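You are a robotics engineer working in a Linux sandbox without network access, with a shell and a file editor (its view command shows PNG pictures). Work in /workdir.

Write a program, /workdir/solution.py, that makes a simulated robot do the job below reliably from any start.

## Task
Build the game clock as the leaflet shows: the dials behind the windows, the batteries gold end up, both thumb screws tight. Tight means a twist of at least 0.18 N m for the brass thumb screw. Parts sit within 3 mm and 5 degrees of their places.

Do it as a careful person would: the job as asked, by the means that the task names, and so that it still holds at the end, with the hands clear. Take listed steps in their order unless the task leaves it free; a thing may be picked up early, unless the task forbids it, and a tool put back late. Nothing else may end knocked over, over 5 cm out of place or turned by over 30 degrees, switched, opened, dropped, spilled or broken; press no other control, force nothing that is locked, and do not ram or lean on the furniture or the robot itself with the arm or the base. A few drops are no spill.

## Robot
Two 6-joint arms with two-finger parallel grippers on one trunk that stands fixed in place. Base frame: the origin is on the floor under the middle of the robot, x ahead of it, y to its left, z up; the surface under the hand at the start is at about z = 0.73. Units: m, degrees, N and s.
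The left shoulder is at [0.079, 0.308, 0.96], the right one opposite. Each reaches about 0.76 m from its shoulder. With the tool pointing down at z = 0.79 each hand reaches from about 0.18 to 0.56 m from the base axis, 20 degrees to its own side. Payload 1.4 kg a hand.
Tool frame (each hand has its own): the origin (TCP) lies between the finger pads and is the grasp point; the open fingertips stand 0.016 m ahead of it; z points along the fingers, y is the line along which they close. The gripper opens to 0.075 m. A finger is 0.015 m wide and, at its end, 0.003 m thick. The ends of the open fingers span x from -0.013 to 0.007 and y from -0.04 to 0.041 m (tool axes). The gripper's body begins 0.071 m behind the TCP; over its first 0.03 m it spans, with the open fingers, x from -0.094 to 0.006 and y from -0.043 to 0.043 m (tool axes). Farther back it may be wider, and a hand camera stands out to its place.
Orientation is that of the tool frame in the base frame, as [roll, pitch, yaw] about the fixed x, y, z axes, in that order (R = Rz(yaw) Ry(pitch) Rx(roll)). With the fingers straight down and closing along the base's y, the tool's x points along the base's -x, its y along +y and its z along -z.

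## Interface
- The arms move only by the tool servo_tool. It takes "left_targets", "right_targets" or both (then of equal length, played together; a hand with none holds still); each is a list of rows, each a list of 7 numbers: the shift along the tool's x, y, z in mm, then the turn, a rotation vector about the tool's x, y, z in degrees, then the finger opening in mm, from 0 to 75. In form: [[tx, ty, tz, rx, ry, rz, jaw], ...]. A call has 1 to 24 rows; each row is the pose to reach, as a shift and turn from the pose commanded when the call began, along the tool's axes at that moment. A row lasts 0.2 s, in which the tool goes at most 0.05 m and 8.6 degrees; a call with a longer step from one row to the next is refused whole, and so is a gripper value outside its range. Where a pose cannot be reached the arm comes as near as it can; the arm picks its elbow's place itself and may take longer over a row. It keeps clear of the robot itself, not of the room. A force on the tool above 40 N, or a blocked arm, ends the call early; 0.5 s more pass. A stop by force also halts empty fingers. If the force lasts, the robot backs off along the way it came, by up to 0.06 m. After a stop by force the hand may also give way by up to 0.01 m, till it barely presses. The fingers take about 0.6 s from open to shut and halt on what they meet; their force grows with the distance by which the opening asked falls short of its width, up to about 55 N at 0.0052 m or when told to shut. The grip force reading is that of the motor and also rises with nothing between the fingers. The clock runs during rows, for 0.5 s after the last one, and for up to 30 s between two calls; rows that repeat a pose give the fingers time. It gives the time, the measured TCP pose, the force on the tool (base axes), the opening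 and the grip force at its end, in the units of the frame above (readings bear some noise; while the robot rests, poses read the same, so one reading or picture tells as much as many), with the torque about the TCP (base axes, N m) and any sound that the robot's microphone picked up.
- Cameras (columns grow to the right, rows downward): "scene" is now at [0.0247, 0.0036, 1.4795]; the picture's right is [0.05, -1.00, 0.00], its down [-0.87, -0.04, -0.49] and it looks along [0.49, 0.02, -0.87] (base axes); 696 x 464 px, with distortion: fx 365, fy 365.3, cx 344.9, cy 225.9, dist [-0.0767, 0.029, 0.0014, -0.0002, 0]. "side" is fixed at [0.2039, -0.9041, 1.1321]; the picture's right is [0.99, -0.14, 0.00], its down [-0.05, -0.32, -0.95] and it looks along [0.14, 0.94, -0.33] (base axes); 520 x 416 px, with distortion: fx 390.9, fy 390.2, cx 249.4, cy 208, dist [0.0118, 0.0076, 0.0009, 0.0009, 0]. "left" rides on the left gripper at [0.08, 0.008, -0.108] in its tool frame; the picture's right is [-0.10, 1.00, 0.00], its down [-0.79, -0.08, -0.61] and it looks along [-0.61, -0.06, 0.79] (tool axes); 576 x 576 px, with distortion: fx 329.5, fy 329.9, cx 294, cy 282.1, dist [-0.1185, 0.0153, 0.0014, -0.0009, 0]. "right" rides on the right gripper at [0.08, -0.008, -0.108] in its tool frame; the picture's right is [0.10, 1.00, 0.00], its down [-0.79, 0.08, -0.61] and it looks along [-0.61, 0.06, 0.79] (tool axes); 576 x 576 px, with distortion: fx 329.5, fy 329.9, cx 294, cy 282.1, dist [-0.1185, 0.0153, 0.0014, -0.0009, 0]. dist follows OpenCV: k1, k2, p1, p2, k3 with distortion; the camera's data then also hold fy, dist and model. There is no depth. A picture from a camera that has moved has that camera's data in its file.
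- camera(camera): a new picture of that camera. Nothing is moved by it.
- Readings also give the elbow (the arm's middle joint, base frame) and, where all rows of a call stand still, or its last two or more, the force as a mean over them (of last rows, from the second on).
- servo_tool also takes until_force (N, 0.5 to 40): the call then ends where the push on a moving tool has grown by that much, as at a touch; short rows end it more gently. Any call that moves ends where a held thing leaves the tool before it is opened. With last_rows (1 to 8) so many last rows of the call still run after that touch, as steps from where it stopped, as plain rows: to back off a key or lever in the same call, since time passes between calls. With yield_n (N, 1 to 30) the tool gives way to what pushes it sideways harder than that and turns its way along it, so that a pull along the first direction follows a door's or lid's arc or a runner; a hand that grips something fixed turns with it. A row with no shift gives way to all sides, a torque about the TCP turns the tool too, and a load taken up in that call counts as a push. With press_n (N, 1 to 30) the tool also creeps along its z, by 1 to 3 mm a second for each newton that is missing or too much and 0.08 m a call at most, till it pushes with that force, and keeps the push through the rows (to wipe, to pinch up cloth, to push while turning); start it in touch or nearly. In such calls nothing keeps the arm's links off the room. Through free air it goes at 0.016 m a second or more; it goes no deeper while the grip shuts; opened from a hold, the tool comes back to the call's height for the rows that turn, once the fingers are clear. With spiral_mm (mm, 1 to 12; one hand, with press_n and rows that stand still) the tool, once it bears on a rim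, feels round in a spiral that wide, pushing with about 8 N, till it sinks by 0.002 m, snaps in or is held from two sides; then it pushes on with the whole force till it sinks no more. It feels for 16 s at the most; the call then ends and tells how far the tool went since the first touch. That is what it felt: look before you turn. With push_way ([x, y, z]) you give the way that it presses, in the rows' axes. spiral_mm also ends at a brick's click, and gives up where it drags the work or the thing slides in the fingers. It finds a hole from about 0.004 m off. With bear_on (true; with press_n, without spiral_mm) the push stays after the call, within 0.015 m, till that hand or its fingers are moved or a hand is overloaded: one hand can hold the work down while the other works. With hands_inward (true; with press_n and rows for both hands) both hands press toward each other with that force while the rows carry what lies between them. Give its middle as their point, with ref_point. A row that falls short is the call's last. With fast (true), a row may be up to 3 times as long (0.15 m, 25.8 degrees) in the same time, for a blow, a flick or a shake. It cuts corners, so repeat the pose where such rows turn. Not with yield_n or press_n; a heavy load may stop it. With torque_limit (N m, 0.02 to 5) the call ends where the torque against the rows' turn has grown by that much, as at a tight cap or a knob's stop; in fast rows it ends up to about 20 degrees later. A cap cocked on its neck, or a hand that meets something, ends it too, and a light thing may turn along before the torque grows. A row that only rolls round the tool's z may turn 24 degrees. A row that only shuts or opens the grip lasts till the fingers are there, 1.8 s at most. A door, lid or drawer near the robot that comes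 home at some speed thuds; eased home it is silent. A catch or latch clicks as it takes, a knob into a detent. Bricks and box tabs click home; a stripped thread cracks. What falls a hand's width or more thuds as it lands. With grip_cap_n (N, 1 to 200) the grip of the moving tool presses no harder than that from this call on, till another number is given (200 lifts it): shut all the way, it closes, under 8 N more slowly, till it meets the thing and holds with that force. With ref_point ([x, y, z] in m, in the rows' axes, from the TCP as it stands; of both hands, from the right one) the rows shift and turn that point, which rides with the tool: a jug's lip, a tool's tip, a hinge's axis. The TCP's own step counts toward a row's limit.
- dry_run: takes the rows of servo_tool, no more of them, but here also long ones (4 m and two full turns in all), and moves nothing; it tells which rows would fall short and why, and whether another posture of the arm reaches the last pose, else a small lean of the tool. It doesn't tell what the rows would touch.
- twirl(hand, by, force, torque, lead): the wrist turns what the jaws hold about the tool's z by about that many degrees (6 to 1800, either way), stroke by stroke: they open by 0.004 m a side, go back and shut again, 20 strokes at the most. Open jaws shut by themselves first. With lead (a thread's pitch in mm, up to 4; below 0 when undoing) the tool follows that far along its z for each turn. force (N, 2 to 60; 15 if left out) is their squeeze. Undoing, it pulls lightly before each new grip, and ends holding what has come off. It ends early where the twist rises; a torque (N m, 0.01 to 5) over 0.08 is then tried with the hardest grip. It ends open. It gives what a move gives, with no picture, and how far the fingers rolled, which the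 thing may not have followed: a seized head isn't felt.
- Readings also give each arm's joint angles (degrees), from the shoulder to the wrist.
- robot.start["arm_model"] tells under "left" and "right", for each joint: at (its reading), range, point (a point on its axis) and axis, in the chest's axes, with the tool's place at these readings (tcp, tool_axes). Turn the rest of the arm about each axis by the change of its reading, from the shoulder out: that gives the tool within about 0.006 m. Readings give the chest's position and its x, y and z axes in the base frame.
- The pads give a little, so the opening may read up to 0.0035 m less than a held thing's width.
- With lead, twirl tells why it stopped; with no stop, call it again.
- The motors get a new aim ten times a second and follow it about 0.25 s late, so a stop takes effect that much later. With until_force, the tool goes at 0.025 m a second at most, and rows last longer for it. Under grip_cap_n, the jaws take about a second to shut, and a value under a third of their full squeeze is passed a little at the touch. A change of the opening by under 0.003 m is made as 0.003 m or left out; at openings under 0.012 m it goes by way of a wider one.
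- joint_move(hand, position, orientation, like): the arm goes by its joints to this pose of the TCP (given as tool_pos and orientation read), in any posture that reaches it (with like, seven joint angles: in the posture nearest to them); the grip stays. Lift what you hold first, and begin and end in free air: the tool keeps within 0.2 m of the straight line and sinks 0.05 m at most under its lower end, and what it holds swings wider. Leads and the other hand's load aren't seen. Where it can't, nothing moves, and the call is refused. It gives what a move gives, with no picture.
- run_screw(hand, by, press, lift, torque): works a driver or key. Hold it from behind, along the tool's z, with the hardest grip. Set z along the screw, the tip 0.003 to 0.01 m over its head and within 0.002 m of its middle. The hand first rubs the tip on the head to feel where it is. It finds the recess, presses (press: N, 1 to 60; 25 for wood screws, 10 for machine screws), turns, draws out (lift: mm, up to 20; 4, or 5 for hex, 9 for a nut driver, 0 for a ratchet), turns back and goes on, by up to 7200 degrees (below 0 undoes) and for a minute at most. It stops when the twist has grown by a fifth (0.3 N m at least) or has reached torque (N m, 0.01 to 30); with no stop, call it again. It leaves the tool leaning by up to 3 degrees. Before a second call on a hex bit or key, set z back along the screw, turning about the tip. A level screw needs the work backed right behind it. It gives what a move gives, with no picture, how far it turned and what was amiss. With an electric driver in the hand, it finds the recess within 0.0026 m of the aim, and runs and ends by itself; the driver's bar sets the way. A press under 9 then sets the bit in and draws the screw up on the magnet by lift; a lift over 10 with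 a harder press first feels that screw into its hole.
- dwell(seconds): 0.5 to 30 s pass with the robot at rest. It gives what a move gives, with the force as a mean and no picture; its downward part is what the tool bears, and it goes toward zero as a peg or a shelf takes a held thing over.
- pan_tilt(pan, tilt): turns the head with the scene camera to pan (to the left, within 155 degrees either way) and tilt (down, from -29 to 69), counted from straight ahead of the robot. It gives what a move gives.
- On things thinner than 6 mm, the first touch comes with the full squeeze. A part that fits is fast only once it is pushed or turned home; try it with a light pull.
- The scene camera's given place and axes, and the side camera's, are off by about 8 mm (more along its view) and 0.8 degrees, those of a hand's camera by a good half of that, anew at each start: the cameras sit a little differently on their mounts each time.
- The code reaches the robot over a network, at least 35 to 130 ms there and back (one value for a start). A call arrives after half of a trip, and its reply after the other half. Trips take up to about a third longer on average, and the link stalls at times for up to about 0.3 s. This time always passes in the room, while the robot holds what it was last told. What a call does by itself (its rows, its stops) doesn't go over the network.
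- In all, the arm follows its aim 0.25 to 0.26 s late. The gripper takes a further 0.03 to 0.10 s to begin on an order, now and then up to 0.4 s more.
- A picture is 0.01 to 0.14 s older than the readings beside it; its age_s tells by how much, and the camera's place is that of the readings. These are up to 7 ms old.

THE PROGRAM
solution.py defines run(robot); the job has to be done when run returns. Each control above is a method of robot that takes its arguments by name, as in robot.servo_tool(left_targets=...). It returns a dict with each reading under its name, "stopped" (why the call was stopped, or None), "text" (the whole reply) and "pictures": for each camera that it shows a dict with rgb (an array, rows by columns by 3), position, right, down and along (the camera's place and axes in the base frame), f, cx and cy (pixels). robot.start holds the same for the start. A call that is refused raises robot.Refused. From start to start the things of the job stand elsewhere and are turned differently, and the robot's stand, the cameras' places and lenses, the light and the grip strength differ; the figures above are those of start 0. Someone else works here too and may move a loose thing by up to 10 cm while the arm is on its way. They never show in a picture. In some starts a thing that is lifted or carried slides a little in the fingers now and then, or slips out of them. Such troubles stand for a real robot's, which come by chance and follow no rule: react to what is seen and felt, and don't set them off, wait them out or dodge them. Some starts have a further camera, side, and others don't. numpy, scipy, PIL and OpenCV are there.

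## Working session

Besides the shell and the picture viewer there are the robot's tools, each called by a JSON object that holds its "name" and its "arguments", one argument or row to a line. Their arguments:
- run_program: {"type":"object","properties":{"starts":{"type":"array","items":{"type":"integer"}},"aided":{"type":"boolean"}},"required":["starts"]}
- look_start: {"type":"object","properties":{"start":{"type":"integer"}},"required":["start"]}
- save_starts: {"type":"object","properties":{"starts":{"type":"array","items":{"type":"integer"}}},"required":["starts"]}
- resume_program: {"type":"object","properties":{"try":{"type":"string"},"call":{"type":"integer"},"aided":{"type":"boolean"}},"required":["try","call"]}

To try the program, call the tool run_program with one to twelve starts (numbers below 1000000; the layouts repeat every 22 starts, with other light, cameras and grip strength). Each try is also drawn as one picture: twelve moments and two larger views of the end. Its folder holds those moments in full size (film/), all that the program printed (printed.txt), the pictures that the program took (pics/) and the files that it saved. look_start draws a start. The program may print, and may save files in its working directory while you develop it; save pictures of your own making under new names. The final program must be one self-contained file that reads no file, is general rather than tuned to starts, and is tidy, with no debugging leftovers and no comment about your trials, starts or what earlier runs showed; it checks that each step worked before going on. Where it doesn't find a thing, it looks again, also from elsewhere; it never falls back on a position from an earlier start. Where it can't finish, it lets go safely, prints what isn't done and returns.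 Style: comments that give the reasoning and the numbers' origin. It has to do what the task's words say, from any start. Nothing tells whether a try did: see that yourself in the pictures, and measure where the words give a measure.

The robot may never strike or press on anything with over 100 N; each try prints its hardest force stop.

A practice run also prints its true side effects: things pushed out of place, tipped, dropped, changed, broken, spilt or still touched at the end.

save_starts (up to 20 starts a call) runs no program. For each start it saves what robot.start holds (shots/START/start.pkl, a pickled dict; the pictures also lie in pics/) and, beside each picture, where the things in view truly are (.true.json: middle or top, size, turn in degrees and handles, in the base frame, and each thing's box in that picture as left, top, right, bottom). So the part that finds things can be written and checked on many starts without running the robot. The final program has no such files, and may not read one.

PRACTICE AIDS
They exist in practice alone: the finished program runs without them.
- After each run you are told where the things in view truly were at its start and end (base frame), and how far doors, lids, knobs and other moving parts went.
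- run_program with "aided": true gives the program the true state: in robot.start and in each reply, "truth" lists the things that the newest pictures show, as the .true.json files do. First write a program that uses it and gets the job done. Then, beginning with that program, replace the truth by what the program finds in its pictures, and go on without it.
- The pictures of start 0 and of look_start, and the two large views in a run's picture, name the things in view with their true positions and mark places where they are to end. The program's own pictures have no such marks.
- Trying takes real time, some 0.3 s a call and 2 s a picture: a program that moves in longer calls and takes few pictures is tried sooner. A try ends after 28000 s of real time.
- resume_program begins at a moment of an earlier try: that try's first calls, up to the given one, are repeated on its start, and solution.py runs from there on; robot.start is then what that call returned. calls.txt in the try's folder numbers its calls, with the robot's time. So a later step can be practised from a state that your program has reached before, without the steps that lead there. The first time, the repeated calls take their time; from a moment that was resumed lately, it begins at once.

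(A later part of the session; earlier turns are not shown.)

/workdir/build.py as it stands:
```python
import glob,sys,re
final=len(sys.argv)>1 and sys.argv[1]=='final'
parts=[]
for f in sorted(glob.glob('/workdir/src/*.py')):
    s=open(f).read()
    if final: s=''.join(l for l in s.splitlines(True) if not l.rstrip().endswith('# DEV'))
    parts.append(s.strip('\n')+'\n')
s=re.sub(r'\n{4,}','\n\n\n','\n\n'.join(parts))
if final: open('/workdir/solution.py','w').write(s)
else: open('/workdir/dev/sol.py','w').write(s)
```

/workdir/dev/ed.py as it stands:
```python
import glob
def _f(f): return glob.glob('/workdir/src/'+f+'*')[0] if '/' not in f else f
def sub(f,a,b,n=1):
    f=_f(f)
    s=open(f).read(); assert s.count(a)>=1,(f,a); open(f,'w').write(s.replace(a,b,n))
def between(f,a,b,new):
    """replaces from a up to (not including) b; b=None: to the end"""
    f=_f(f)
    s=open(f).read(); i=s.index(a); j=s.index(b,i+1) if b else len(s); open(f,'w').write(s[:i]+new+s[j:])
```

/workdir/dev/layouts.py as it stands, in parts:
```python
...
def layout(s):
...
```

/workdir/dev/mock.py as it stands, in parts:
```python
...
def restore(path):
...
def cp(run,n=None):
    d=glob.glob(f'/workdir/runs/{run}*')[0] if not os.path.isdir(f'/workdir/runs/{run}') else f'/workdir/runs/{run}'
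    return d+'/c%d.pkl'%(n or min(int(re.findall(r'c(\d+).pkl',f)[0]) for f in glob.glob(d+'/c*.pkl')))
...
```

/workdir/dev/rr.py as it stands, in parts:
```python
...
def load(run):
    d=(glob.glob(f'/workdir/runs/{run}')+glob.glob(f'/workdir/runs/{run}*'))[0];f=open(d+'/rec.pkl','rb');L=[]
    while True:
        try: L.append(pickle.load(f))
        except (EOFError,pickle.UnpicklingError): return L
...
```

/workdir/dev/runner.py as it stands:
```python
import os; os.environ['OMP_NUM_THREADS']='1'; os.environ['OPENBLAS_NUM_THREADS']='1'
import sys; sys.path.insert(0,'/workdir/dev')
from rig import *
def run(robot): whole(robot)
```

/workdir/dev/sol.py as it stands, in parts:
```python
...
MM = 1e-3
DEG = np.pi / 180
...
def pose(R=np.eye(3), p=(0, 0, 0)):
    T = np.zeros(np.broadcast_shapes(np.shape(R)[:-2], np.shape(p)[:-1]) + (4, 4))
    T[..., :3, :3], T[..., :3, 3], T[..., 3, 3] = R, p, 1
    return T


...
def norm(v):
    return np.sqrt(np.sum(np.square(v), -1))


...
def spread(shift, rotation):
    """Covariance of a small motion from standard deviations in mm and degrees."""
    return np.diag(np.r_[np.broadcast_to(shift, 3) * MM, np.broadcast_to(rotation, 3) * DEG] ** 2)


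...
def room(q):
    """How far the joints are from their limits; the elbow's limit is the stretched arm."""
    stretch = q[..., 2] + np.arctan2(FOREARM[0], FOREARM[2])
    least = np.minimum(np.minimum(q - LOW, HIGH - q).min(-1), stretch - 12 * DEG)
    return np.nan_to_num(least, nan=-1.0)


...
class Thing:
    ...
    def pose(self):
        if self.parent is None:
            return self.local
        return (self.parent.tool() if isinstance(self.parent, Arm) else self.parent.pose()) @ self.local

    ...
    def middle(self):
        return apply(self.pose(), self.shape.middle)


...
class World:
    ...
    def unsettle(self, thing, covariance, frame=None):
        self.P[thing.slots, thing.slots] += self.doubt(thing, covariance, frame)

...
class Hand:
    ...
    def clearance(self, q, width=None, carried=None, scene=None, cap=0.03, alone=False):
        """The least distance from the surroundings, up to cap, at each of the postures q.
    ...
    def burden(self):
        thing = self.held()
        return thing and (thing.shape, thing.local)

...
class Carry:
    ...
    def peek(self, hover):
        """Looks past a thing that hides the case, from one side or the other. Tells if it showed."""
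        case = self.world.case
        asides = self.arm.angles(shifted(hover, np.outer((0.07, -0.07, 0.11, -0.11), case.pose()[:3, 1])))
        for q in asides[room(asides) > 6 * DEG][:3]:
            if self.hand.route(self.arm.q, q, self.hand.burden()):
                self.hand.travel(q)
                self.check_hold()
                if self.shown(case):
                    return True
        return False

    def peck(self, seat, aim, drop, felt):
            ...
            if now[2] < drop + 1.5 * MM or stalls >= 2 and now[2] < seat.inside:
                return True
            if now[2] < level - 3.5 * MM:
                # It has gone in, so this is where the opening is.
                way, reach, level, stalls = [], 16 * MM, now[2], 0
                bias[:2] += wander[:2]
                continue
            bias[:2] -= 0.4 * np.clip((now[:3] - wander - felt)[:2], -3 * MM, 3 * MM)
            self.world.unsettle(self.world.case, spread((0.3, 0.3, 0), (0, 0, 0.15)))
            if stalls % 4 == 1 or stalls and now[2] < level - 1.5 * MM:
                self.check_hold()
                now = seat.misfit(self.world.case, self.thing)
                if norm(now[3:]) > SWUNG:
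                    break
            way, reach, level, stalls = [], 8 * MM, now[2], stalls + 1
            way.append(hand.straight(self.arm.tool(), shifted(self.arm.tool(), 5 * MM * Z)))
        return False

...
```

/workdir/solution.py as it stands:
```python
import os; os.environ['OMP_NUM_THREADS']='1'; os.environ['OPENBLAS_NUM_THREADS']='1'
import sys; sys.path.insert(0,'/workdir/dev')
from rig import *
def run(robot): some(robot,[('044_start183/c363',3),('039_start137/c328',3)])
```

{"name": "resume_program", "arguments": {
  "try": "044_start183",
  "call": 363
}}

```text
start 183: the program ran to its end; ended at 817 s after 69 calls; force stops 0; side effects: none; picture: runs/046_start183/film.png
truly, at the start (base frame, m): wooden clock case middle [0.502, -0.073, 0.782], turned 88.0 degrees; clear dial pane middle [0.601, 0.165, 0.778], turned -100.0 degrees; clock movement middle [0.502, 0.143, 0.768], turned -144.0 degrees; blue battery middle [0.5, 0.205, 0.755], turned 158.0 degrees; black clock plunger middle [0.249, 0.252, 0.75], turned 102.0 degrees; clock movement middle [0.417, -0.492, 0.768], turned -155.0 degrees; blue battery middle [0.325, -0.211, 0.755], turned -165.0 degrees; white clock plunger middle [0.553, -0.225, 0.75], turned -8.0 degrees; orange rocker bar middle [0.38, -0.021, 0.744], turned -8.0 degrees; wooden clock top middle [0.558, -0.342, 0.745], turned 17.0 degrees; brass thumb screw middle [0.296, 0.046, 0.739], turned 63.0 degrees; brass thumb screw middle [0.372, -0.261, 0.739], turned -131.0 degrees; rocker rest middle [0.374, 0.028, 0.736], turned -75.0 degrees; small parts holder middle [0.31, -0.38, 0.741], turned -90.0 degrees; small parts holder middle [0.31, 0.22, 0.741], turned -90.0 degrees; pane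 holder middle [0.601, 0.165, 0.74], turned -100.0 degrees
truly, at the end (base frame, m): wooden clock case middle [0.382, -0.137, 0.782], turned 180.0 degrees; clear dial pane middle [0.382, -0.109, 0.785], turned 0.0 degrees; clock movement middle [0.339, -0.126, 0.784], turned 180.0 degrees; blue battery middle [0.339, -0.156, 0.801], turned 132.0 degrees; black clock plunger middle [0.425, -0.137, 0.85], turned 10.0 degrees; clock movement middle [0.425, -0.127, 0.784], turned 180.0 degrees; blue battery middle [0.425, -0.156, 0.801], turned -6.0 degrees; white clock plunger middle [0.338, -0.137, 0.85], turned 69.0 degrees; orange rocker bar middle [0.382, -0.137, 0.826], turned 0.0 degrees; wooden clock top middle [0.382, -0.137, 0.843], turned 0.0 degrees; brass thumb screw middle [0.353, 0.024, 0.742], turned -24.0 degrees; brass thumb screw middle [0.372, -0.261, 0.739], turned -131.0 degrees; rocker rest middle [0.375, 0.029, 0.736], turned -74.0 degrees; small parts holder middle [0.31, 0.22, 0.741], turned -90.0 degrees; small parts holder middle [0.31, -0.38, 0.741], turned -90.0 degrees; pane holder middle [0.591, 0.167, 0.74], turned -89.0 degrees
1x the left arm was stopped: stopped in row 7 (left hand): the held thing left the t | 1x The screw was dropped. | 1x The last: the screw (part 10)
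```

{"name": "resume_program", "arguments": {
  "try": "039_start137",
  "call": 328
}}

```text
start 137: the program ran to its end; ended at 672 s after 59 calls; force stops 0; side effects: none; picture: runs/047_start137/film.png
truly, at the start (base frame, m): wooden clock case middle [0.561, 0.127, 0.782], turned 104.0 degrees; clear dial pane middle [0.623, 0.365, 0.778], turned -92.0 degrees; clock movement middle [0.433, 0.594, 0.768], turned -3.0 degrees; blue battery middle [0.505, 0.269, 0.755], turned -180.0 degrees; black clock plunger middle [0.56, 0.307, 0.75], turned 124.0 degrees; clock movement middle [0.503, -0.136, 0.768], turned -43.0 degrees; blue battery middle [0.458, -0.235, 0.755], turned 179.0 degrees; white clock plunger middle [0.354, -0.03, 0.75], turned 41.0 degrees; orange rocker bar middle [0.405, 0.26, 0.734], turned -40.0 degrees; wooden clock top middle [0.731, -0.146, 0.745], turned 91.0 degrees; brass thumb screw middle [0.358, 0.397, 0.739], turned -100.0 degrees; brass thumb screw middle [0.365, -0.165, 0.739], turned -76.0 degrees; small parts holder middle [0.41, 0.42, 0.741], turned -90.0 degrees; small parts holder middle [0.41, -0.18, 0.741], turned -90.0 degrees; rocker rest middle [0.445, 0.12, 0.736], turned -90.0 degrees
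truly, at the end (base frame, m): wooden clock case middle [0.479, 0.32, 0.782], turned 75.0 degrees; blue battery middle [0.45, 0.283, 0.801], turned 142.0 degrees; black clock plunger middle [0.56, 0.307, 0.75], turned 124.0 degrees; clock movement middle [0.5, 0.358, 0.784], turned 75.0 degrees; blue battery middle [0.471, 0.366, 0.801], turned -135.0 degrees; white clock plunger middle [0.354, -0.03, 0.75], turned 41.0 degrees; orange rocker bar middle [0.479, 0.319, 0.826], turned 75.0 degrees; wooden clock top middle [0.479, 0.319, 0.843], turned 75.0 degrees; brass thumb screw middle [0.358, 0.397, 0.739], turned -100.0 degrees; brass thumb screw middle [0.365, -0.165, 0.739], turned -76.0 degrees; small parts holder middle [0.41, 0.42, 0.741], turned -90.0 degrees; pane holder middle [0.634, 0.365, 0.74], turned -113.0 degrees; rocker rest middle [0.445, 0.12, 0.736], turned -90.0 degrees; game clock leaflet middle [0.809, 0.213, 0.863], turned -83.0 degrees; small parts holder middle [0.41, -0.18, 0.741], turned -90.0 degrees
1x the top lies otherwise than it seemed. | 1x The last: the black plunger (part 8)
```

```bash
cd /workdir/runs; cut -c1-150 046_start183/log.txt | head -50; cut -c1-150 047_start137/log.txt | head -50
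```

```text
/workdir/runs/044_start183/c363.pkl 678.5 678.5
== the white plunger (part 9) | call 363 look 95 t 678 cpu 12
white plunger right cost 11.8 None tilt 40/50 skew 0 t 678.5
  look 0 True False [0.1, -0.0, 0.0, 0.0, 0.0, 0.0]
  anchor [-1.7, 1.7, 1.8, -0.3, -0.1, -0.2]
  look 1 True False [0.1, 0.4, 0.0, -0.0, -0.0, -0.0]
  look 2 True False [0.1, 0.5, 0.0, -0.0, -0.0, -0.0]
  miss [0.1, -1.7, 1.2, 0.4, 0.1, 0.5]
  width 6.7 of 7.2, 55 N
  hold True True case False [1.8, 0.0, -0.3, -0.0, 0.8, -0.0]
  anchor [2.0, 0.6, 0.6, -0.0, 0.1, 0.1]
  hold False True case False [-0.0, 0.0, -0.0, -0.0, -0.0, -0.0]
  down [-0.3, -1.5, 1.1, 0.3, -0.3, -0.2]
  put True [0.0, -0.6, -0.8, 0.2, 0.0, 0.0]
== the white plunger (part 9) | call 385 look 101 t 728 cpu 19
white plunger left cost 1.6 10 tilt 35/55 skew 0 t 586.9
  anchor [0.6, 1.8, 2.1, -0.2, -0.0, -0.2]
  look 0 True False [-0.9, -0.4, -0.5, 0.1, 0.0, -0.2]
  look 1 True False [-1.0, -0.5, -0.6, 0.4, 0.0, -0.6]
  look 2 True False [-1.1, -0.6, -0.7, 0.5, 0.0, -0.7]
  miss [0.0, -2.4, -1.6, 0.1, -0.3, -0.0]
  miss [0.3, 1.2, 0.8, 0.0, -0.2, -0.1]
  width 22.3 of 23.8, 55 N
  hold True False case False [0.7, -0.3, -0.2, 0.3, -0.3, 0.0]
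  hold False True case True [-0.0, -0.0, 0.0, 0.0, 0.0, 0.0]
  hold False True case True [-0.0, -0.0, 0.0, -0.0, 0.0, 0.0]
  peck 0 mouth 18.7 drop 0.0 [-0.9, 2.0, 12.7, 0.3, 0.3, 0.0]
  peck 1 mouth 18.7 drop 0.0 [-0.9, 1.0, -1.0, 0.1, 0.3, 0.0]
  hold False True case True [-0.0, -0.0, 0.0, -0.0, 0.0, 0.0]
  depth [-0.6, 1.2, -1.4, 0.1, 0.3, 0.0]
  seated True False 3 [0.4, 0.1, -1.3, -0.3, -0.4, 0.0]
== the screw (part 10) | call 415 look 109 t 784 cpu 26
screw left cost 1.3 11 tilt 16/50 skew 0 t 784.5
  look 0 True False [-1.0, -0.3, -0.0, -0.3, -0.2, 0.4]
  look 1 True False [-1.2, -0.3, 0.0, -0.1, -0.1, 0.1]
  look 2 True False [-1.3, -0.2, 0.1, -0.1, 0.1, 0.1]
  miss [-1.0, 0.3, 1.2, -0.2, -0.2, 0.0]
  width 22.3 of 23.6, 55 N
  hold True False case False [1.9, -0.2, 0.3, -0.0, -2.3, 0.0]
Trouble: the left arm was stopped: stopped in row 7 (left hand): the held thing left the tool; the commanded pose is now the measured one.
The screw was dropped.
== end | call 432 look 113 t 817 cpu 30
The last: the screw (part 10)
/workdir/runs/039_start137/c328.pkl 565.3 565.4
== the top (part 7) | call 328 look 85 t 565 cpu 13
top right cost 9.6 None tilt 55/55 skew 0 t 89.5
  look 0 True False [-0.4, -0.4, 0.7, -0.0, -0.0, -0.0]
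  look 1 True False [-0.5, -0.5, 0.8, -0.0, -0.0, -0.0]
  look 2 False False [-0.5, -0.5, 0.8, -0.0, -0.0, -0.0]
  miss [-1.1, 0.5, 0.7, 0.0, -0.3, -0.1]
  width 15.2 of 16.2, 52 N
  hold False False case False [0.0, 0.0, 0.0, 0.0, 0.0, 0.0]
  hold False False case False [0.0, 0.0, 0.0, 0.0, 0.0, 0.0]
  down [-0.2, -0.4, 0.5, 0.1, -0.0, -0.1]
  put True [0.1, 0.8, -0.0, 0.0, -0.0, 0.1]
== the top (part 7) | call 351 look 91 t 616 cpu 17
top left cost 0.2 0 tilt 10/10 skew 0 t 582.0
  look 0 True False [-1.0, 1.8, 0.2, 0.0, -0.0, 0.1]
  anchor [-1.9, 2.9, -3.9, -0.6, -0.3, 0.1]
  look 1 True False [-4.5, 8.0, 0.7, 0.1, -0.0, 0.0]
Trouble: the top lies otherwise than it seemed.
== the top (part 7) | call 362 look 93 t 637 cpu 18
top left cost 1.0 0 tilt 20/20 skew 0 t 637.3
  anchor [1.4, 0.2, 1.5, -0.1, 0.2, 0.1]
  look 0 True False [1.4, 0.9, -0.5, -0.0, -0.0, -0.1]
  look 1 True False [2.7, 1.0, -1.0, -0.0, -0.0, -0.1]
  look 2 True False [3.3, 1.3, -1.2, -0.0, -0.1, -0.1]
  miss [0.7, 0.2, -0.2, -0.2, 0.0, 0.0]
  width 33.7 of 34.0, 52 N
  hold True False case False [-0.1, 0.7, 0.1, -0.5, 0.2, -0.1]
  hold True False case True [-0.0, 0.0, -0.0, -0.0, 0.0, 0.0]
  hold True False case True [-0.0, -0.0, -0.0, 0.0, 0.0, 0.0]
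  peck 0 mouth 6.0 drop 0.0 [-0.1, 1.1, 1.3, 0.2, 0.1, 0.0]
  hold True False case True [0.0, -0.1, 0.0, 0.0, -0.0, -0.0]
  depth [-0.3, 1.0, 1.6, 0.2, 0.1, -0.0]
  seated True False 3 [-0.2, 0.5, 1.4, -0.0, 0.2, -0.2]
== end | call 387 look 101 t 672 cpu 23
The last: the black plunger (part 8)
```

```bash
cd /workdir/dev; grep -B4 -A3 "did not get" ../runs/044_start184/log.txt ../runs/039_start140/log.txt | cut -c1-170; cat > t4.py <<'E'
from rr import *
for d in sorted(glob.glob('/workdir/runs/044_*')+glob.glob('/workdir/runs/039_*')+glob.glob('/workdir/runs/045_*')):
    run=d.split('/')[-1];L=load(run)
    for i,x in enumerate(L):
        if x[0]=='follow' and np.abs(x[2]-x[5]).max()>3.2*DEG and run not in('044_start181',) and x[6]>=0:
            r=L[i-1][1];n=x[1]
            if np.abs(x[2]-x[5])[:5].max()>3.2*DEG: print(run,n,'t',r['time_s'],'goal',np.round(x[2]/DEG),'short',np.round((x[2]-x[5])/DEG,1),r[n+'_tool_pos'],np.round(r[n+'_contact_force']),'load',x[6])
E
python t4.py
```

```text
../runs/044_start184/log.txt-  miss [-0.1, 0.3, 0.2, 0.0, 0.1, -0.1]
../runs/044_start184/log.txt-  width 13.6 of 13.0, 52 N
../runs/044_start184/log.txt-  hold True False case False [0.7, 0.2, -0.0, 0.1, 0.0, 0.1]
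../runs/044_start184/log.txt-  hold True False case False [0.1, -0.0, -0.2, -0.1, -0.1, 0.0]
../runs/044_start184/log.txt:Trouble: the right arm did not get where it was sent.
../runs/044_start184/log.txt-== the top (part 7) | call 312 look 83 t 606 cpu 83
../runs/044_start184/log.txt-top right cost 1.5 0 tilt 11/10 skew 0 t 606.4
../runs/044_start184/log.txt-  hold True False case False [0.1, -0.0, -0.1, -0.1, -0.1, 0.0]
039_start133 right t 402.4 goal [  45.   13.   45. -111.   39.   29.] short [ 0.   0.2  0.4 -3.6 -0.5  0.5] [0.2825, 0.0498, 0.8806] [ 1. -0. -3.] load 7.0
039_start133 right t 405.3 goal [  45.   18.   47. -119.   39.   29.] short [ 0.1  0.4  0.3 -3.4 -0.4  0.4] [0.2819, 0.0504, 0.8501] [ 1. -1. -4.] load 7.0
039_start139 right t 2365.7 goal [ 29.   2.  40. -45.   2. -90.] short [-0.8 -0.5 -0.8 -4.3 -4.  -1. ] [0.2355, -0.1305, 0.8628] [-2.  3.  0.] load 0
039_start140 left t 582.1 goal [-45.   0.  33. -42.  -9. -42.] short [ 0.   1.5  2.2 -3.4 -0.  -0.2] [0.2498, 0.1159, 0.9118] [-0. -4. 14.] load 0.5
039_start152 left t 802.5 goal [-50.  62. -60. -28. -17. -30.] short [-0.  -2.1  3.5 -1.6 -0.1 -0. ] [0.4035, -0.1566, 0.8951] [ 4. -4.  2.] load 0
044_start184 left t 299.7 goal [-45.   0.  32. -41.  -8. -42.] short [ 0.3  0.7  2.4 -3.2 -0.4 -0.4] [0.2494, 0.1148, 0.9109] [ 1. -1. 14.] load 0.5
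044_start184 right t 602.3 goal [ 79.  46. -33. -28.   4.   9.] short [ 1.3 -0.7 -0.1  1.7  4.1 -2.6] [0.1708, 0.1736, 0.8944] [ 7.  7. -2.] load 1.0
044_start191 left t 442.8 goal [ -27.   16.   46. -115.   -3.   -1.] short [ 0.   0.4  0.7 -3.2 -0.  -0.2] [0.4264, 0.0999, 0.84] [ 0.  0. -3.] load 7.0
044_start191 left t 958.9 goal [-19.  38.  -8. -30. -22.  79.] short [-0.1  1.3  0.9 -1.9  3.5  0. ] [0.4148, 0.0614, 0.9045] [ 1. -0. 12.] load 0.6
044_start191 left t 963.5 goal [-19.  39.  -6. -32. -21.  79.] short [ 0.2  0.3  0.1 -1.7  4.6 -0.1] [0.41, 0.0597, 0.881] [ 2. -1. 11.] load 0.6
044_start191 left t 965.9 goal [-19.  39.  -7. -31. -21.  79.] short [ 0.3  0.2 -0.5 -0.8  3.8 -0.2] [0.4117, 0.0611, 0.8806] [-0. -2.  7.] load 0.6
044_start191 left t 968.7 goal [-18.  39.  -8. -31. -21.  78.] short [ 0.7 -0.3  0.2 -1.9  4.1 -0.4] [0.4122, 0.0614, 0.8805] [ 0. -2.  8.] load 0.6
044_start191 left t 970.8 goal [-18.  40.  -8. -31. -21.  78.] short [ 0.8 -0.1 -0.1 -1.5  4.  -0.3] [0.4137, 0.0615, 0.8805] [ 1. -3.  8.] load 0.6
044_start191 left t 973.0 goal [-18.  40.  -9. -30. -21.  78.] short [ 0.9 -0.  -0.2 -1.7  4.  -0.1] [0.413, 0.062, 0.8805] [-1. -2.  7.] load 0.6
044_start191 left t 975.4 goal [-18.  40.  -9. -30. -21.  78.] short [ 0.8 -0.1 -0.1 -1.5  3.6 -0. ] [0.4152, 0.0628, 0.8799] [-2. -2.  6.] load 0.6
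044_start191 left t 978.2 goal [-17.  41. -11. -29. -21.  76.] short [ 1.   0.  -0.5 -1.9  4.8 -0.2] [0.4161, 0.0647, 0.8808] [-2. -4.  9.] load 0.6
044_start191 left t 980.6 goal [-17.  41. -11. -29. -21.  76.] short [ 1.1 -0.2 -0.4 -1.6  4.7 -0. ] [0.4166, 0.0655, 0.8807] [-2. -2.  7.] load 0.6
044_start191 left t 982.9 goal [-17.  41. -11. -29. -21.  76.] short [ 1.  -0.  -0.4 -1.7  4.  -0.3] [0.4188, 0.0667, 0.8802] [ 1. -3.  9.] load 0.6
044_start191 left t 985.1 goal [-17.  42. -12. -29. -21.  76.] short [ 1.   0.2 -0.8 -1.7  4.6 -0. ] [0.4189, 0.0687, 0.8807] [-0. -3.  7.] load 0.6
044_start191 left t 988.2 goal [-16.  42. -13. -27. -21.  74.] short [ 1.3  0.  -0.8 -2.   4.7 -0.4] [0.419, 0.071, 0.8804] [-1. -4.  8.] load 0.6
044_start191 left t 990.6 goal [-16.  43. -15. -26. -21.  74.] short [ 1.2  0.1 -0.9 -2.2  4.6 -0.3] [0.422, 0.0715, 0.8803] [-1. -4.  7.] load 0.6
044_start191 left t 993.0 goal [-16.  43. -15. -26. -21.  74.] short [ 1.1 -0.1 -0.4 -2.1  4.3  0.1] [0.4248, 0.075, 0.88] [-1. -3.  7.] load 0.6
044_start191 left t 995.1 goal [-16.  43. -14. -27. -21.  74.] short [ 0.9 -0.2 -0.1 -2.2  3.9  0. ] [0.4264, 0.0758, 0.8797] [ 3. -3. 11.] load 0.6
044_start191 left t 998.1 goal [-14.  46. -18. -24. -21.  72.] short [ 1.2 -0.1 -0.7 -3.   5.4  0.3] [0.4305, 0.0817, 0.8806] [ 1. -4.  9.] load 0.6
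044_start191 left t 1000.7 goal [-14.  45. -18. -24. -21.  71.] short [ 1.1 -0.5 -0.4 -2.6  4.9  0.3] [0.4314, 0.0837, 0.88] [ 1. -4. 10.] load 0.6
044_start191 left t 1002.9 goal [-15.  46. -20. -23. -21.  71.] short [ 0.9 -0.7  0.1 -3.5  4.6  0.3] [0.4337, 0.0842, 0.88] [ 1. -4.  8.] load 0.6
044_start191 left t 1005.2 goal [-14.  47. -21. -23. -21.  70.] short [ 1.  -0.3 -0.5 -2.8  4.3  0. ] [0.4362, 0.0873, 0.8795] [-0. -3.  7.] load 0.6
044_start191 left t 1008.5 goal [-13.  49. -24. -20. -20.  67.] short [ 1.4 -0.7  0.  -4.   5.2 -0.2] [0.4398, 0.093, 0.88] [ 0. -5.  8.] load 0.6
044_start191 left t 1011.0 goal [-13.  49. -26. -19. -20.  68.] short [ 1.  -0.3 -0.6 -2.9  3.6  0.2] [0.4475, 0.0985, 0.8789] [-0. -3.  7.] load 0.6
044_start191 left t 1014.2 goal [-10.  52. -31. -17. -20.  65.] short [ 1.2 -0.7  0.1 -4.1  5.   0.6] [0.456, 0.1102, 0.8796] [ 4. -4.  9.] load 0.6
044_start191 left t 1016.6 goal [-11.  52. -31. -16. -20.  65.] short [ 0.5 -0.4 -0.3 -3.   3.8  0.3] [0.4607, 0.1133, 0.8789] [ 2. -2.  8.] load 0.6
044_start191 left t 1019.5 goal [-11.  53. -32. -16. -20.  64.] short [ 0.7 -0.7  0.3 -3.7  4.1  0.1] [0.462, 0.1139, 0.8788] [ 4. -3.  9.] load 0.6
044_start191 left t 1021.6 goal [-11.  52. -31. -16. -20.  64.] short [ 0.6 -0.5  0.1 -2.9  4.2 -0.1] [0.4604, 0.1142, 0.8787] [ 5. -4.  9.] load 0.6
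044_start191 left t 1025.9 goal [-10.  52. -30. -17. -20.  64.] short [ 0.6 -0.2  0.2 -2.8  3.3 -0. ] [0.4625, 0.1173, 0.878] [ 2. -3.  8.] load 0.6
044_start191 left t 1028.8 goal [-11.  51. -28. -18. -20.  65.] short [ 0.2  0.  -0.3 -1.9  3.3 -0.2] [0.4609, 0.1163, 0.8776] [ 3. -1.  9.] load 0.6
044_start191 left t 1031.0 goal [-11.  51. -29. -18. -20.  65.] short [ 0.3  0.2 -0.5 -2.1  3.3  0.3] [0.4616, 0.1161, 0.8775] [ 3. -1.  9.] load 0.6
044_start191 left t 1033.2 goal [-11.  50. -27. -19. -20.  65.] short [ 0.4 -0.4  0.6 -2.2  3.4  0.1] [0.4607, 0.1163, 0.8774] [ 6. -2.  9.] load 0.6
044_start191 left t 1049.7 goal [-11.  50. -25. -20. -20.  65.] short [ 0.3  0.1 -0.  -1.4  3.3 -0.2] [0.4577, 0.1138, 0.8751] [ 2. -2.  8.] load 0.6
044_start191 left t 1051.8 goal [-11.  49. -23. -20. -20.  64.] short [ 0.3  0.1  0.3 -0.7  3.3 -0.5] [0.457, 0.1143, 0.8753] [ 4. -3. 10.] load 0.6
045_start148 left t 267.9 goal [ -7.  17.  17. -40. -39. -83.] short [-0.1  1.1  2.1 -3.3 -0.1 -0.1] [0.4009, 0.186, 0.9105] [ 2.  3. 12.] load 0.5
045_start181 left t 293.9 goal [-14.  73. -61. -18.  43. -88.] short [-0.   1.9 -6.4  4.5  0.  -0.1] [0.6178, 0.3128, 0.8682] [-27.  10.  -5.] load 0.5
```

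```bash
cd /workdir/dev; python vw.py 044_start184 81 82 83 raw q; python - <<'E'
from rr import *
L=load('044_start184')
for i,x in enumerate(L):
    if x[0]=='read' and 585<x[1]['time_s']<612: print(x[1]['time_s'],x[1]['right_tool_pos'],x[1]['right_orientation'],x[1]['left_tool_pos'],np.round(x[1]['right_contact_force']))
E
python -c "
from mock import *
b=restore(cp('044_start184',312))
for t in b.world.things: print(t.kind,np.round(t.middle()*1000),np.round(t.pose()[:3,0],2))"
```

```text
178 looks
look 81
look 82
look 83
585.9 [0.522, -0.0748, 0.7739] [-177.1, 12.9, -84.0] [0.2174, 0.4575, 1.078] [2. 1. 0.]
587.9 [0.5212, -0.0745, 0.7626] [-176.9, 12.8, -84.0] [0.2173, 0.4575, 1.0781] [1. 0. 1.]
589.2 [0.5209, -0.0747, 0.7627] [-177.0, 12.8, -84.2] [0.2173, 0.4576, 1.0782] [2. 1. 3.]
592.2 [0.5191, -0.0765, 0.7978] [-177.5, 12.4, -84.4] [0.2172, 0.4576, 1.0781] [-1. -0. -3.]
598.2 [0.2177, 0.1708, 0.888] [179.4, 14.5, -91.5] [0.2171, 0.4578, 1.0783] [ 2.  6. -0.]
599.0 [0.2177, 0.1708, 0.8882] [179.4, 14.5, -91.5] [0.2171, 0.4578, 1.0783] [ 3.  6. -1.]
599.9 [0.2179, 0.1707, 0.8882] [179.4, 14.5, -91.5] [0.2171, 0.4578, 1.0784] [ 3.  6. -3.]
602.3 [0.1708, 0.1736, 0.8944] [-176.4, 14.6, -90.2] [0.217, 0.4578, 1.0784] [ 7.  7. -2.]
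603.1 [0.1707, 0.1735, 0.8948] [-176.3, 14.7, -90.2] [0.217, 0.4578, 1.0785] [ 7.  8. -1.]
604.0 [0.1731, 0.1721, 0.8934] [-175.9, 14.4, -90.1] [0.217, 0.4579, 1.0785] [-2. -9. -4.]
606.4 [0.1757, 0.1703, 0.9636] [-175.9, 14.3, -90.3] [0.217, 0.4579, 1.0786] [-2. -6. -3.]
608.4 [0.2169, 0.1703, 0.8891] [179.4, 14.3, -91.6] [0.217, 0.4579, 1.0786] [0. 1. 0.]
609.2 [0.217, 0.1702, 0.889] [179.3, 14.3, -91.6] [0.217, 0.4579, 1.0786] [-0.  1.  0.]
611.6 [0.1479, 0.1766, 0.8988] [-179.9, 15.2, -91.2] [0.217, 0.4582, 1.0789] [ 1.  6. -1.]
top [186. 159. 941.] [ 0.  1. -0.]
holder [258. 470. 741.] [ 0. -1. -0.]
rocker rest [294. 170. 736.] [-0.  1. -0.]
rocker [226. 158. 826.] [0.01 1.   0.  ]
battery [207. 201. 801.] [0.01 1.   0.  ]
screw [368. 309. 739.] [1. 0. 0.]
white plunger [432. -55. 749.] [ 0.86 -0.51  0.01]
black plunger [352. 555. 749.] [ 0.95 -0.32  0.  ]
case [227. 158. 783.] [0.01 1.   0.  ]
holder [ 269. -160.  741.] [ 0.06 -1.    0.  ]
movement [238. 201. 784.] [ 0.01  1.   -0.  ]
battery [206. 115. 801.] [0.01 1.   0.  ]
pane holder [526. 431. 740.] [-0.06  1.    0.  ]
pane [254. 157. 785.] [0.01 1.   0.  ]
movement [237. 115. 784.] [ 0.01  1.   -0.01]
screw [228. -12. 739.] [ 1.   -0.09 -0.  ]
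white plunger [586. 409. 749.] [ 0.95 -0.31 -0.  ]
```

View /workdir/v/a.png

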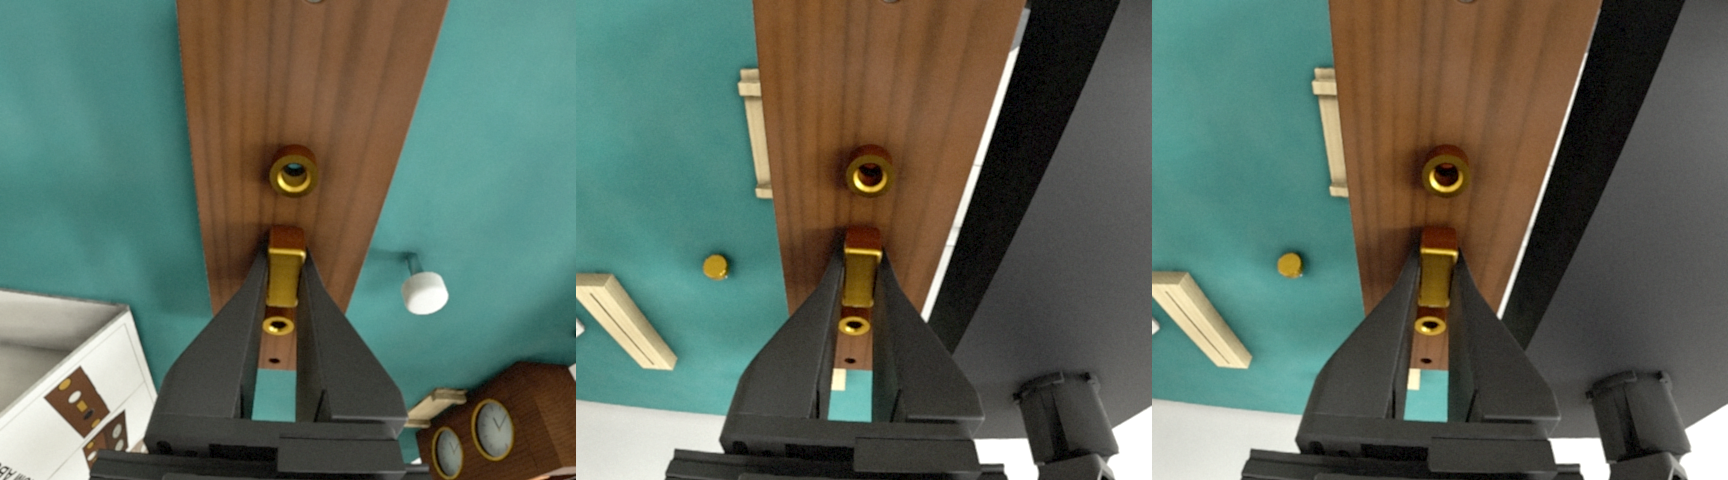

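```bash
cd /workdir/dev; cat > e2.py <<'E'
from ed import *
sub('80','''        for q in asides[room(asides) > 6 * DEG][:3]:
''','''        for q in asides[(room(asides) > 6 * DEG) & (self.hand.clearance(asides, carried=self.hand.burden()) > 5 * MM)][:3]:
''')
sub('80','''        for q in asides[(room(asides) > 6 * DEG) & (self.hand.clearance(asides, carried=self.hand.burden()) > 5 * MM)][:3]:
''','''        clear = self.hand.clearance(asides, carried=self.hand.burden()) > 5 * MM
        for q in asides[clear & (room(asides) > 6 * DEG)][:3]:
''')
sub('80','''            self.world.unsettle(self.world.case, spread((0.3, 0.3, 0), (0, 0, 0.15)))
''','''            if norm(bias - felt) > 9 * MM:
                # It is caught from the side, and more of this would drag the case along.
                break
            self.world.unsettle(self.world.case, spread((0.3, 0.3, 0), (0, 0, 0.15)))
''')
E
python e2.py; cd ..; python build.py; ls -d runs/*start19 runs/*start41 runs/*start63 runs/*start129 runs/*start151 2>/dev/null; cd dev; cat layouts.py | head -30; ls ../shots | head -80 | tr '\n' ' '
```

```text
runs/033_start19
import json,numpy as np,pickle
SHORT={'wooden clock case':'case','clear dial pane':'pane','clock movement':'movement','blue battery':'battery','black clock plunger':'black','white clock plunger':'white','orange rocker bar':'rocker','wooden clock top':'top','brass thumb screw':'screw','small parts holder':'holder','rocker rest':'rest','pane holder':'stand'}
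def layout(s):
    d={}
    for st in [s%22,s%22+22,s%22+44]:
        for c in ['scene','left','right','side']:
            try: t=json.load(open(f'/workdir/shots/{st}/pics/000_{c}.true.json'))
            except: continue
            for th in t['things']:
                if th['name'] not in SHORT: continue
                k=SHORT[th['name']]
                if not any(kk[0]==k and np.linalg.norm(np.subtract(kk[1],th['centre']))<0.01 for kk in d): d[(k,tuple(th['centre']))]=th
    return sorted([(k[0],np.array(k[1]),th['yaw'],th['tilt']) for k,th in d.items()],key=lambda t:t[0])
0 1 10 11 110 112 114 115 116 117 119 12 121 122 123 124 128 13 14 15 16 17 18 19 2 20 21 22 23 24 25 26 27 28 29 3 30 31 32 33 34 35 36 37 38 39 4 40 41 42 43 44 45 46 47 48 49 5 50 51 52 53 54 55 56 57 58 59 6 7 8 9 
```

```bash
cd /workdir/dev; grep -v "^  [lhmp]" ../runs/033_start19/log.txt | cut -c1-150 | head -50; python - <<'E'
from layouts import *
for s in range(22):
    for k,c,yaw,tilt in layout(s):
        if k=='pane':
            r=[np.hypot(c[0]-.06,c[1]-y) for y in (.3,-.3)];a=[np.degrees(np.arctan2(c[1]-y,c[0]-.06)) for y in (.3,-.3)]
            print(s,np.round(c,3),round(yaw),np.round(r,3),'angle to normal',np.round((np.array(a)-(yaw+90)+90)%180-90))
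E
```

```text
   rocker rest 4 [471.  60. 736.] yaw 46 tilt 0
   movement 4 [531.  16. 768.] yaw -141 tilt 0
   battery 4 [507. 204. 755.] yaw 16 tilt 0
   screw 3 [443. 134. 738.] yaw -124 tilt 67
   top 4 [ 364. -324.  744.] yaw -136 tilt 0
   holder 4 [ 238. -131.  741.] yaw -134 tilt 0
   holder 4 [655. 299. 741.] yaw -134 tilt 0
   rocker 4 [335.   6. 734.] yaw 77 tilt 0
   screw 4 [456. -35. 738.] yaw 44 tilt 67
   white plunger 4 [ 513. -287.  749.] yaw -8 tilt 0
   case 4 [ 633. -100.  783.] yaw 12 tilt 0
   battery 3 [408. -75. 755.] yaw -11 tilt 0
   movement 4 [639. 126. 768.] yaw 10 tilt 0
   black plunger 4 [730. 287. 749.] yaw -9 tilt 0
   pane holder 4 [805. 142. 740.] yaw -115 tilt 0
   pane 2 [804. 143. 778.] yaw -115 tilt 1
== finding the case | call 67 look 18 t 128 cpu 26
facing 6.4
== choosing its place | call 67 look 18 t 128 cpu 26
site None [1074.2 1070.  1070. ]
== the pane (part 1) | call 67 look 18 t 128 cpu 34
Trouble: there is no way to bring the pane to its place.
== choosing its place | call 73 look 19 t 150 cpu 34
site None [1074.2 1070.  1070. ]
== the pane (part 1) | call 73 look 19 t 150 cpu 42
Trouble: there is no way to bring the pane to its place.
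== choosing its place | call 76 look 20 t 161 cpu 43
site None [1074.2 1070.  1070. ]
== the pane (part 1) | call 76 look 20 t 161 cpu 50
Trouble: there is no way to bring the pane to its place.
== choosing its place | call 80 look 21 t 176 cpu 51
site None [1074.3 1070.2 1070.2]
== the pane (part 1) | call 80 look 21 t 176 cpu 59
Trouble: there is no way to bring the pane to its place.
== choosing its place | call 84 look 22 t 193 cpu 60
site None [1074.3 1070.2 1070.2]
== the pane (part 1) | call 84 look 22 t 193 cpu 68
Trouble: there is no way to bring the pane to its place.
== choosing its place | call 88 look 23 t 210 cpu 69
site None [1074.2 1070.1 1070.1]
== the pane (part 1) | call 88 look 23 t 210 cpu 76
Trouble: there is no way to bring the pane to its place.
== choosing its place | call 92 look 24 t 226 cpu 77
site None [1074.2 1070.1 1070.1]
== the pane (part 1) | call 92 look 24 t 226 cpu 85
Trouble: there is no way to bring the pane to its place.
== choosing its place | call 95 look 25 t 238 cpu 86
site None [1074.2 1070.1 1070.1]
== the pane (part 1) | call 95 look 25 t 238 cpu 94
Trouble: there is no way to bring the pane to its place.
0 [0.498 0.262 0.778] -110 [0.44  0.713] angle to normal [15. 72.]
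1 [0.535 0.236 0.778] -95 [0.479 0.716] angle to normal [-3. 53.]
2 [0.597 0.231 0.778] -98 [0.541 0.755] angle to normal [ 1. 53.]
3 [0.525 0.548 0.778] -84 [0.527 0.967] angle to normal [22. 55.]
4 [0.512 0.359 0.778] -95 [0.456 0.799] angle to normal [12. 61.]
5 [0.623 0.365 0.778] -92 [0.567 0.871] angle to normal [ 9. 52.]
6 [0.467 0.401 0.778] -86 [0.419 0.811] angle to normal [10. 56.]
7 [0.601 0.165 0.778] -100 [0.558 0.713] angle to normal [-4. 51.]
8 [0.528 0.43  0.778] -87 [0.486 0.867] angle to normal [13. 54.]
9 [0.666 0.276 0.778] -99 [0.606 0.836] angle to normal [ 7. 53.]
10 [0.552 0.215 0.778] -86 [0.499 0.712] angle to normal [-14.  42.]
11 [0.622 0.407 0.778] -103 [0.572 0.903] angle to normal [24. 65.]
12 [0.558 0.42  0.778] -102 [0.512 0.875] angle to normal [26. 67.]
13 [0.619 0.357 0.778] -88 [0.562 0.863] angle to normal [ 4. 48.]
14 [0.496 0.299 0.778] -115 [0.436 0.741] angle to normal [25. 79.]
15 [0.429 0.447 0.778] -71 [0.397 0.833] angle to normal [ 3. 45.]
16 [0.587 0.442 0.778] -94 [0.546 0.91 ] angle to normal [19. 59.]
17 [0.601 0.211 0.778] -117 [0.548 0.744] angle to normal [18. 70.]
18 [0.538 0.205 0.778] -80 [0.487 0.695] angle to normal [-21.  37.]
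19 [0.805 0.131 0.778] -116 [0.764 0.861] angle to normal [13. 56.]
20 [0.581 0.313 0.778] -61 [0.521 0.804] angle to normal [-28.  21.]
21 [0.561 0.601 0.778] -91 [0.584 1.031] angle to normal [32. 62.]
```

View /workdir/shots/19/pics/000_scene.png

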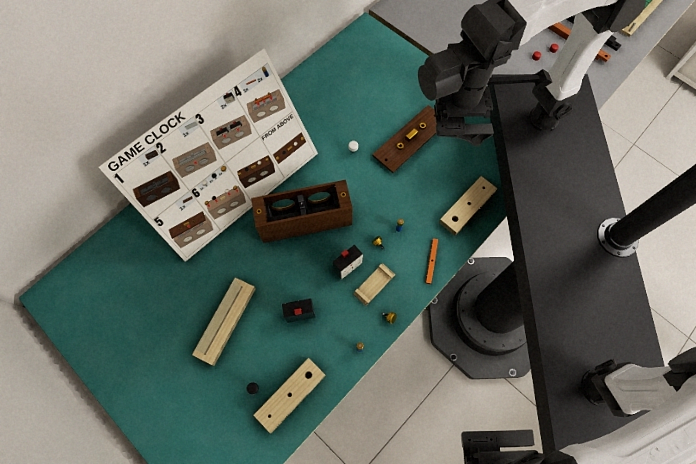

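```bash
cd /workdir; cp dev/runner.py solution.py
```

```text
(no output)
```

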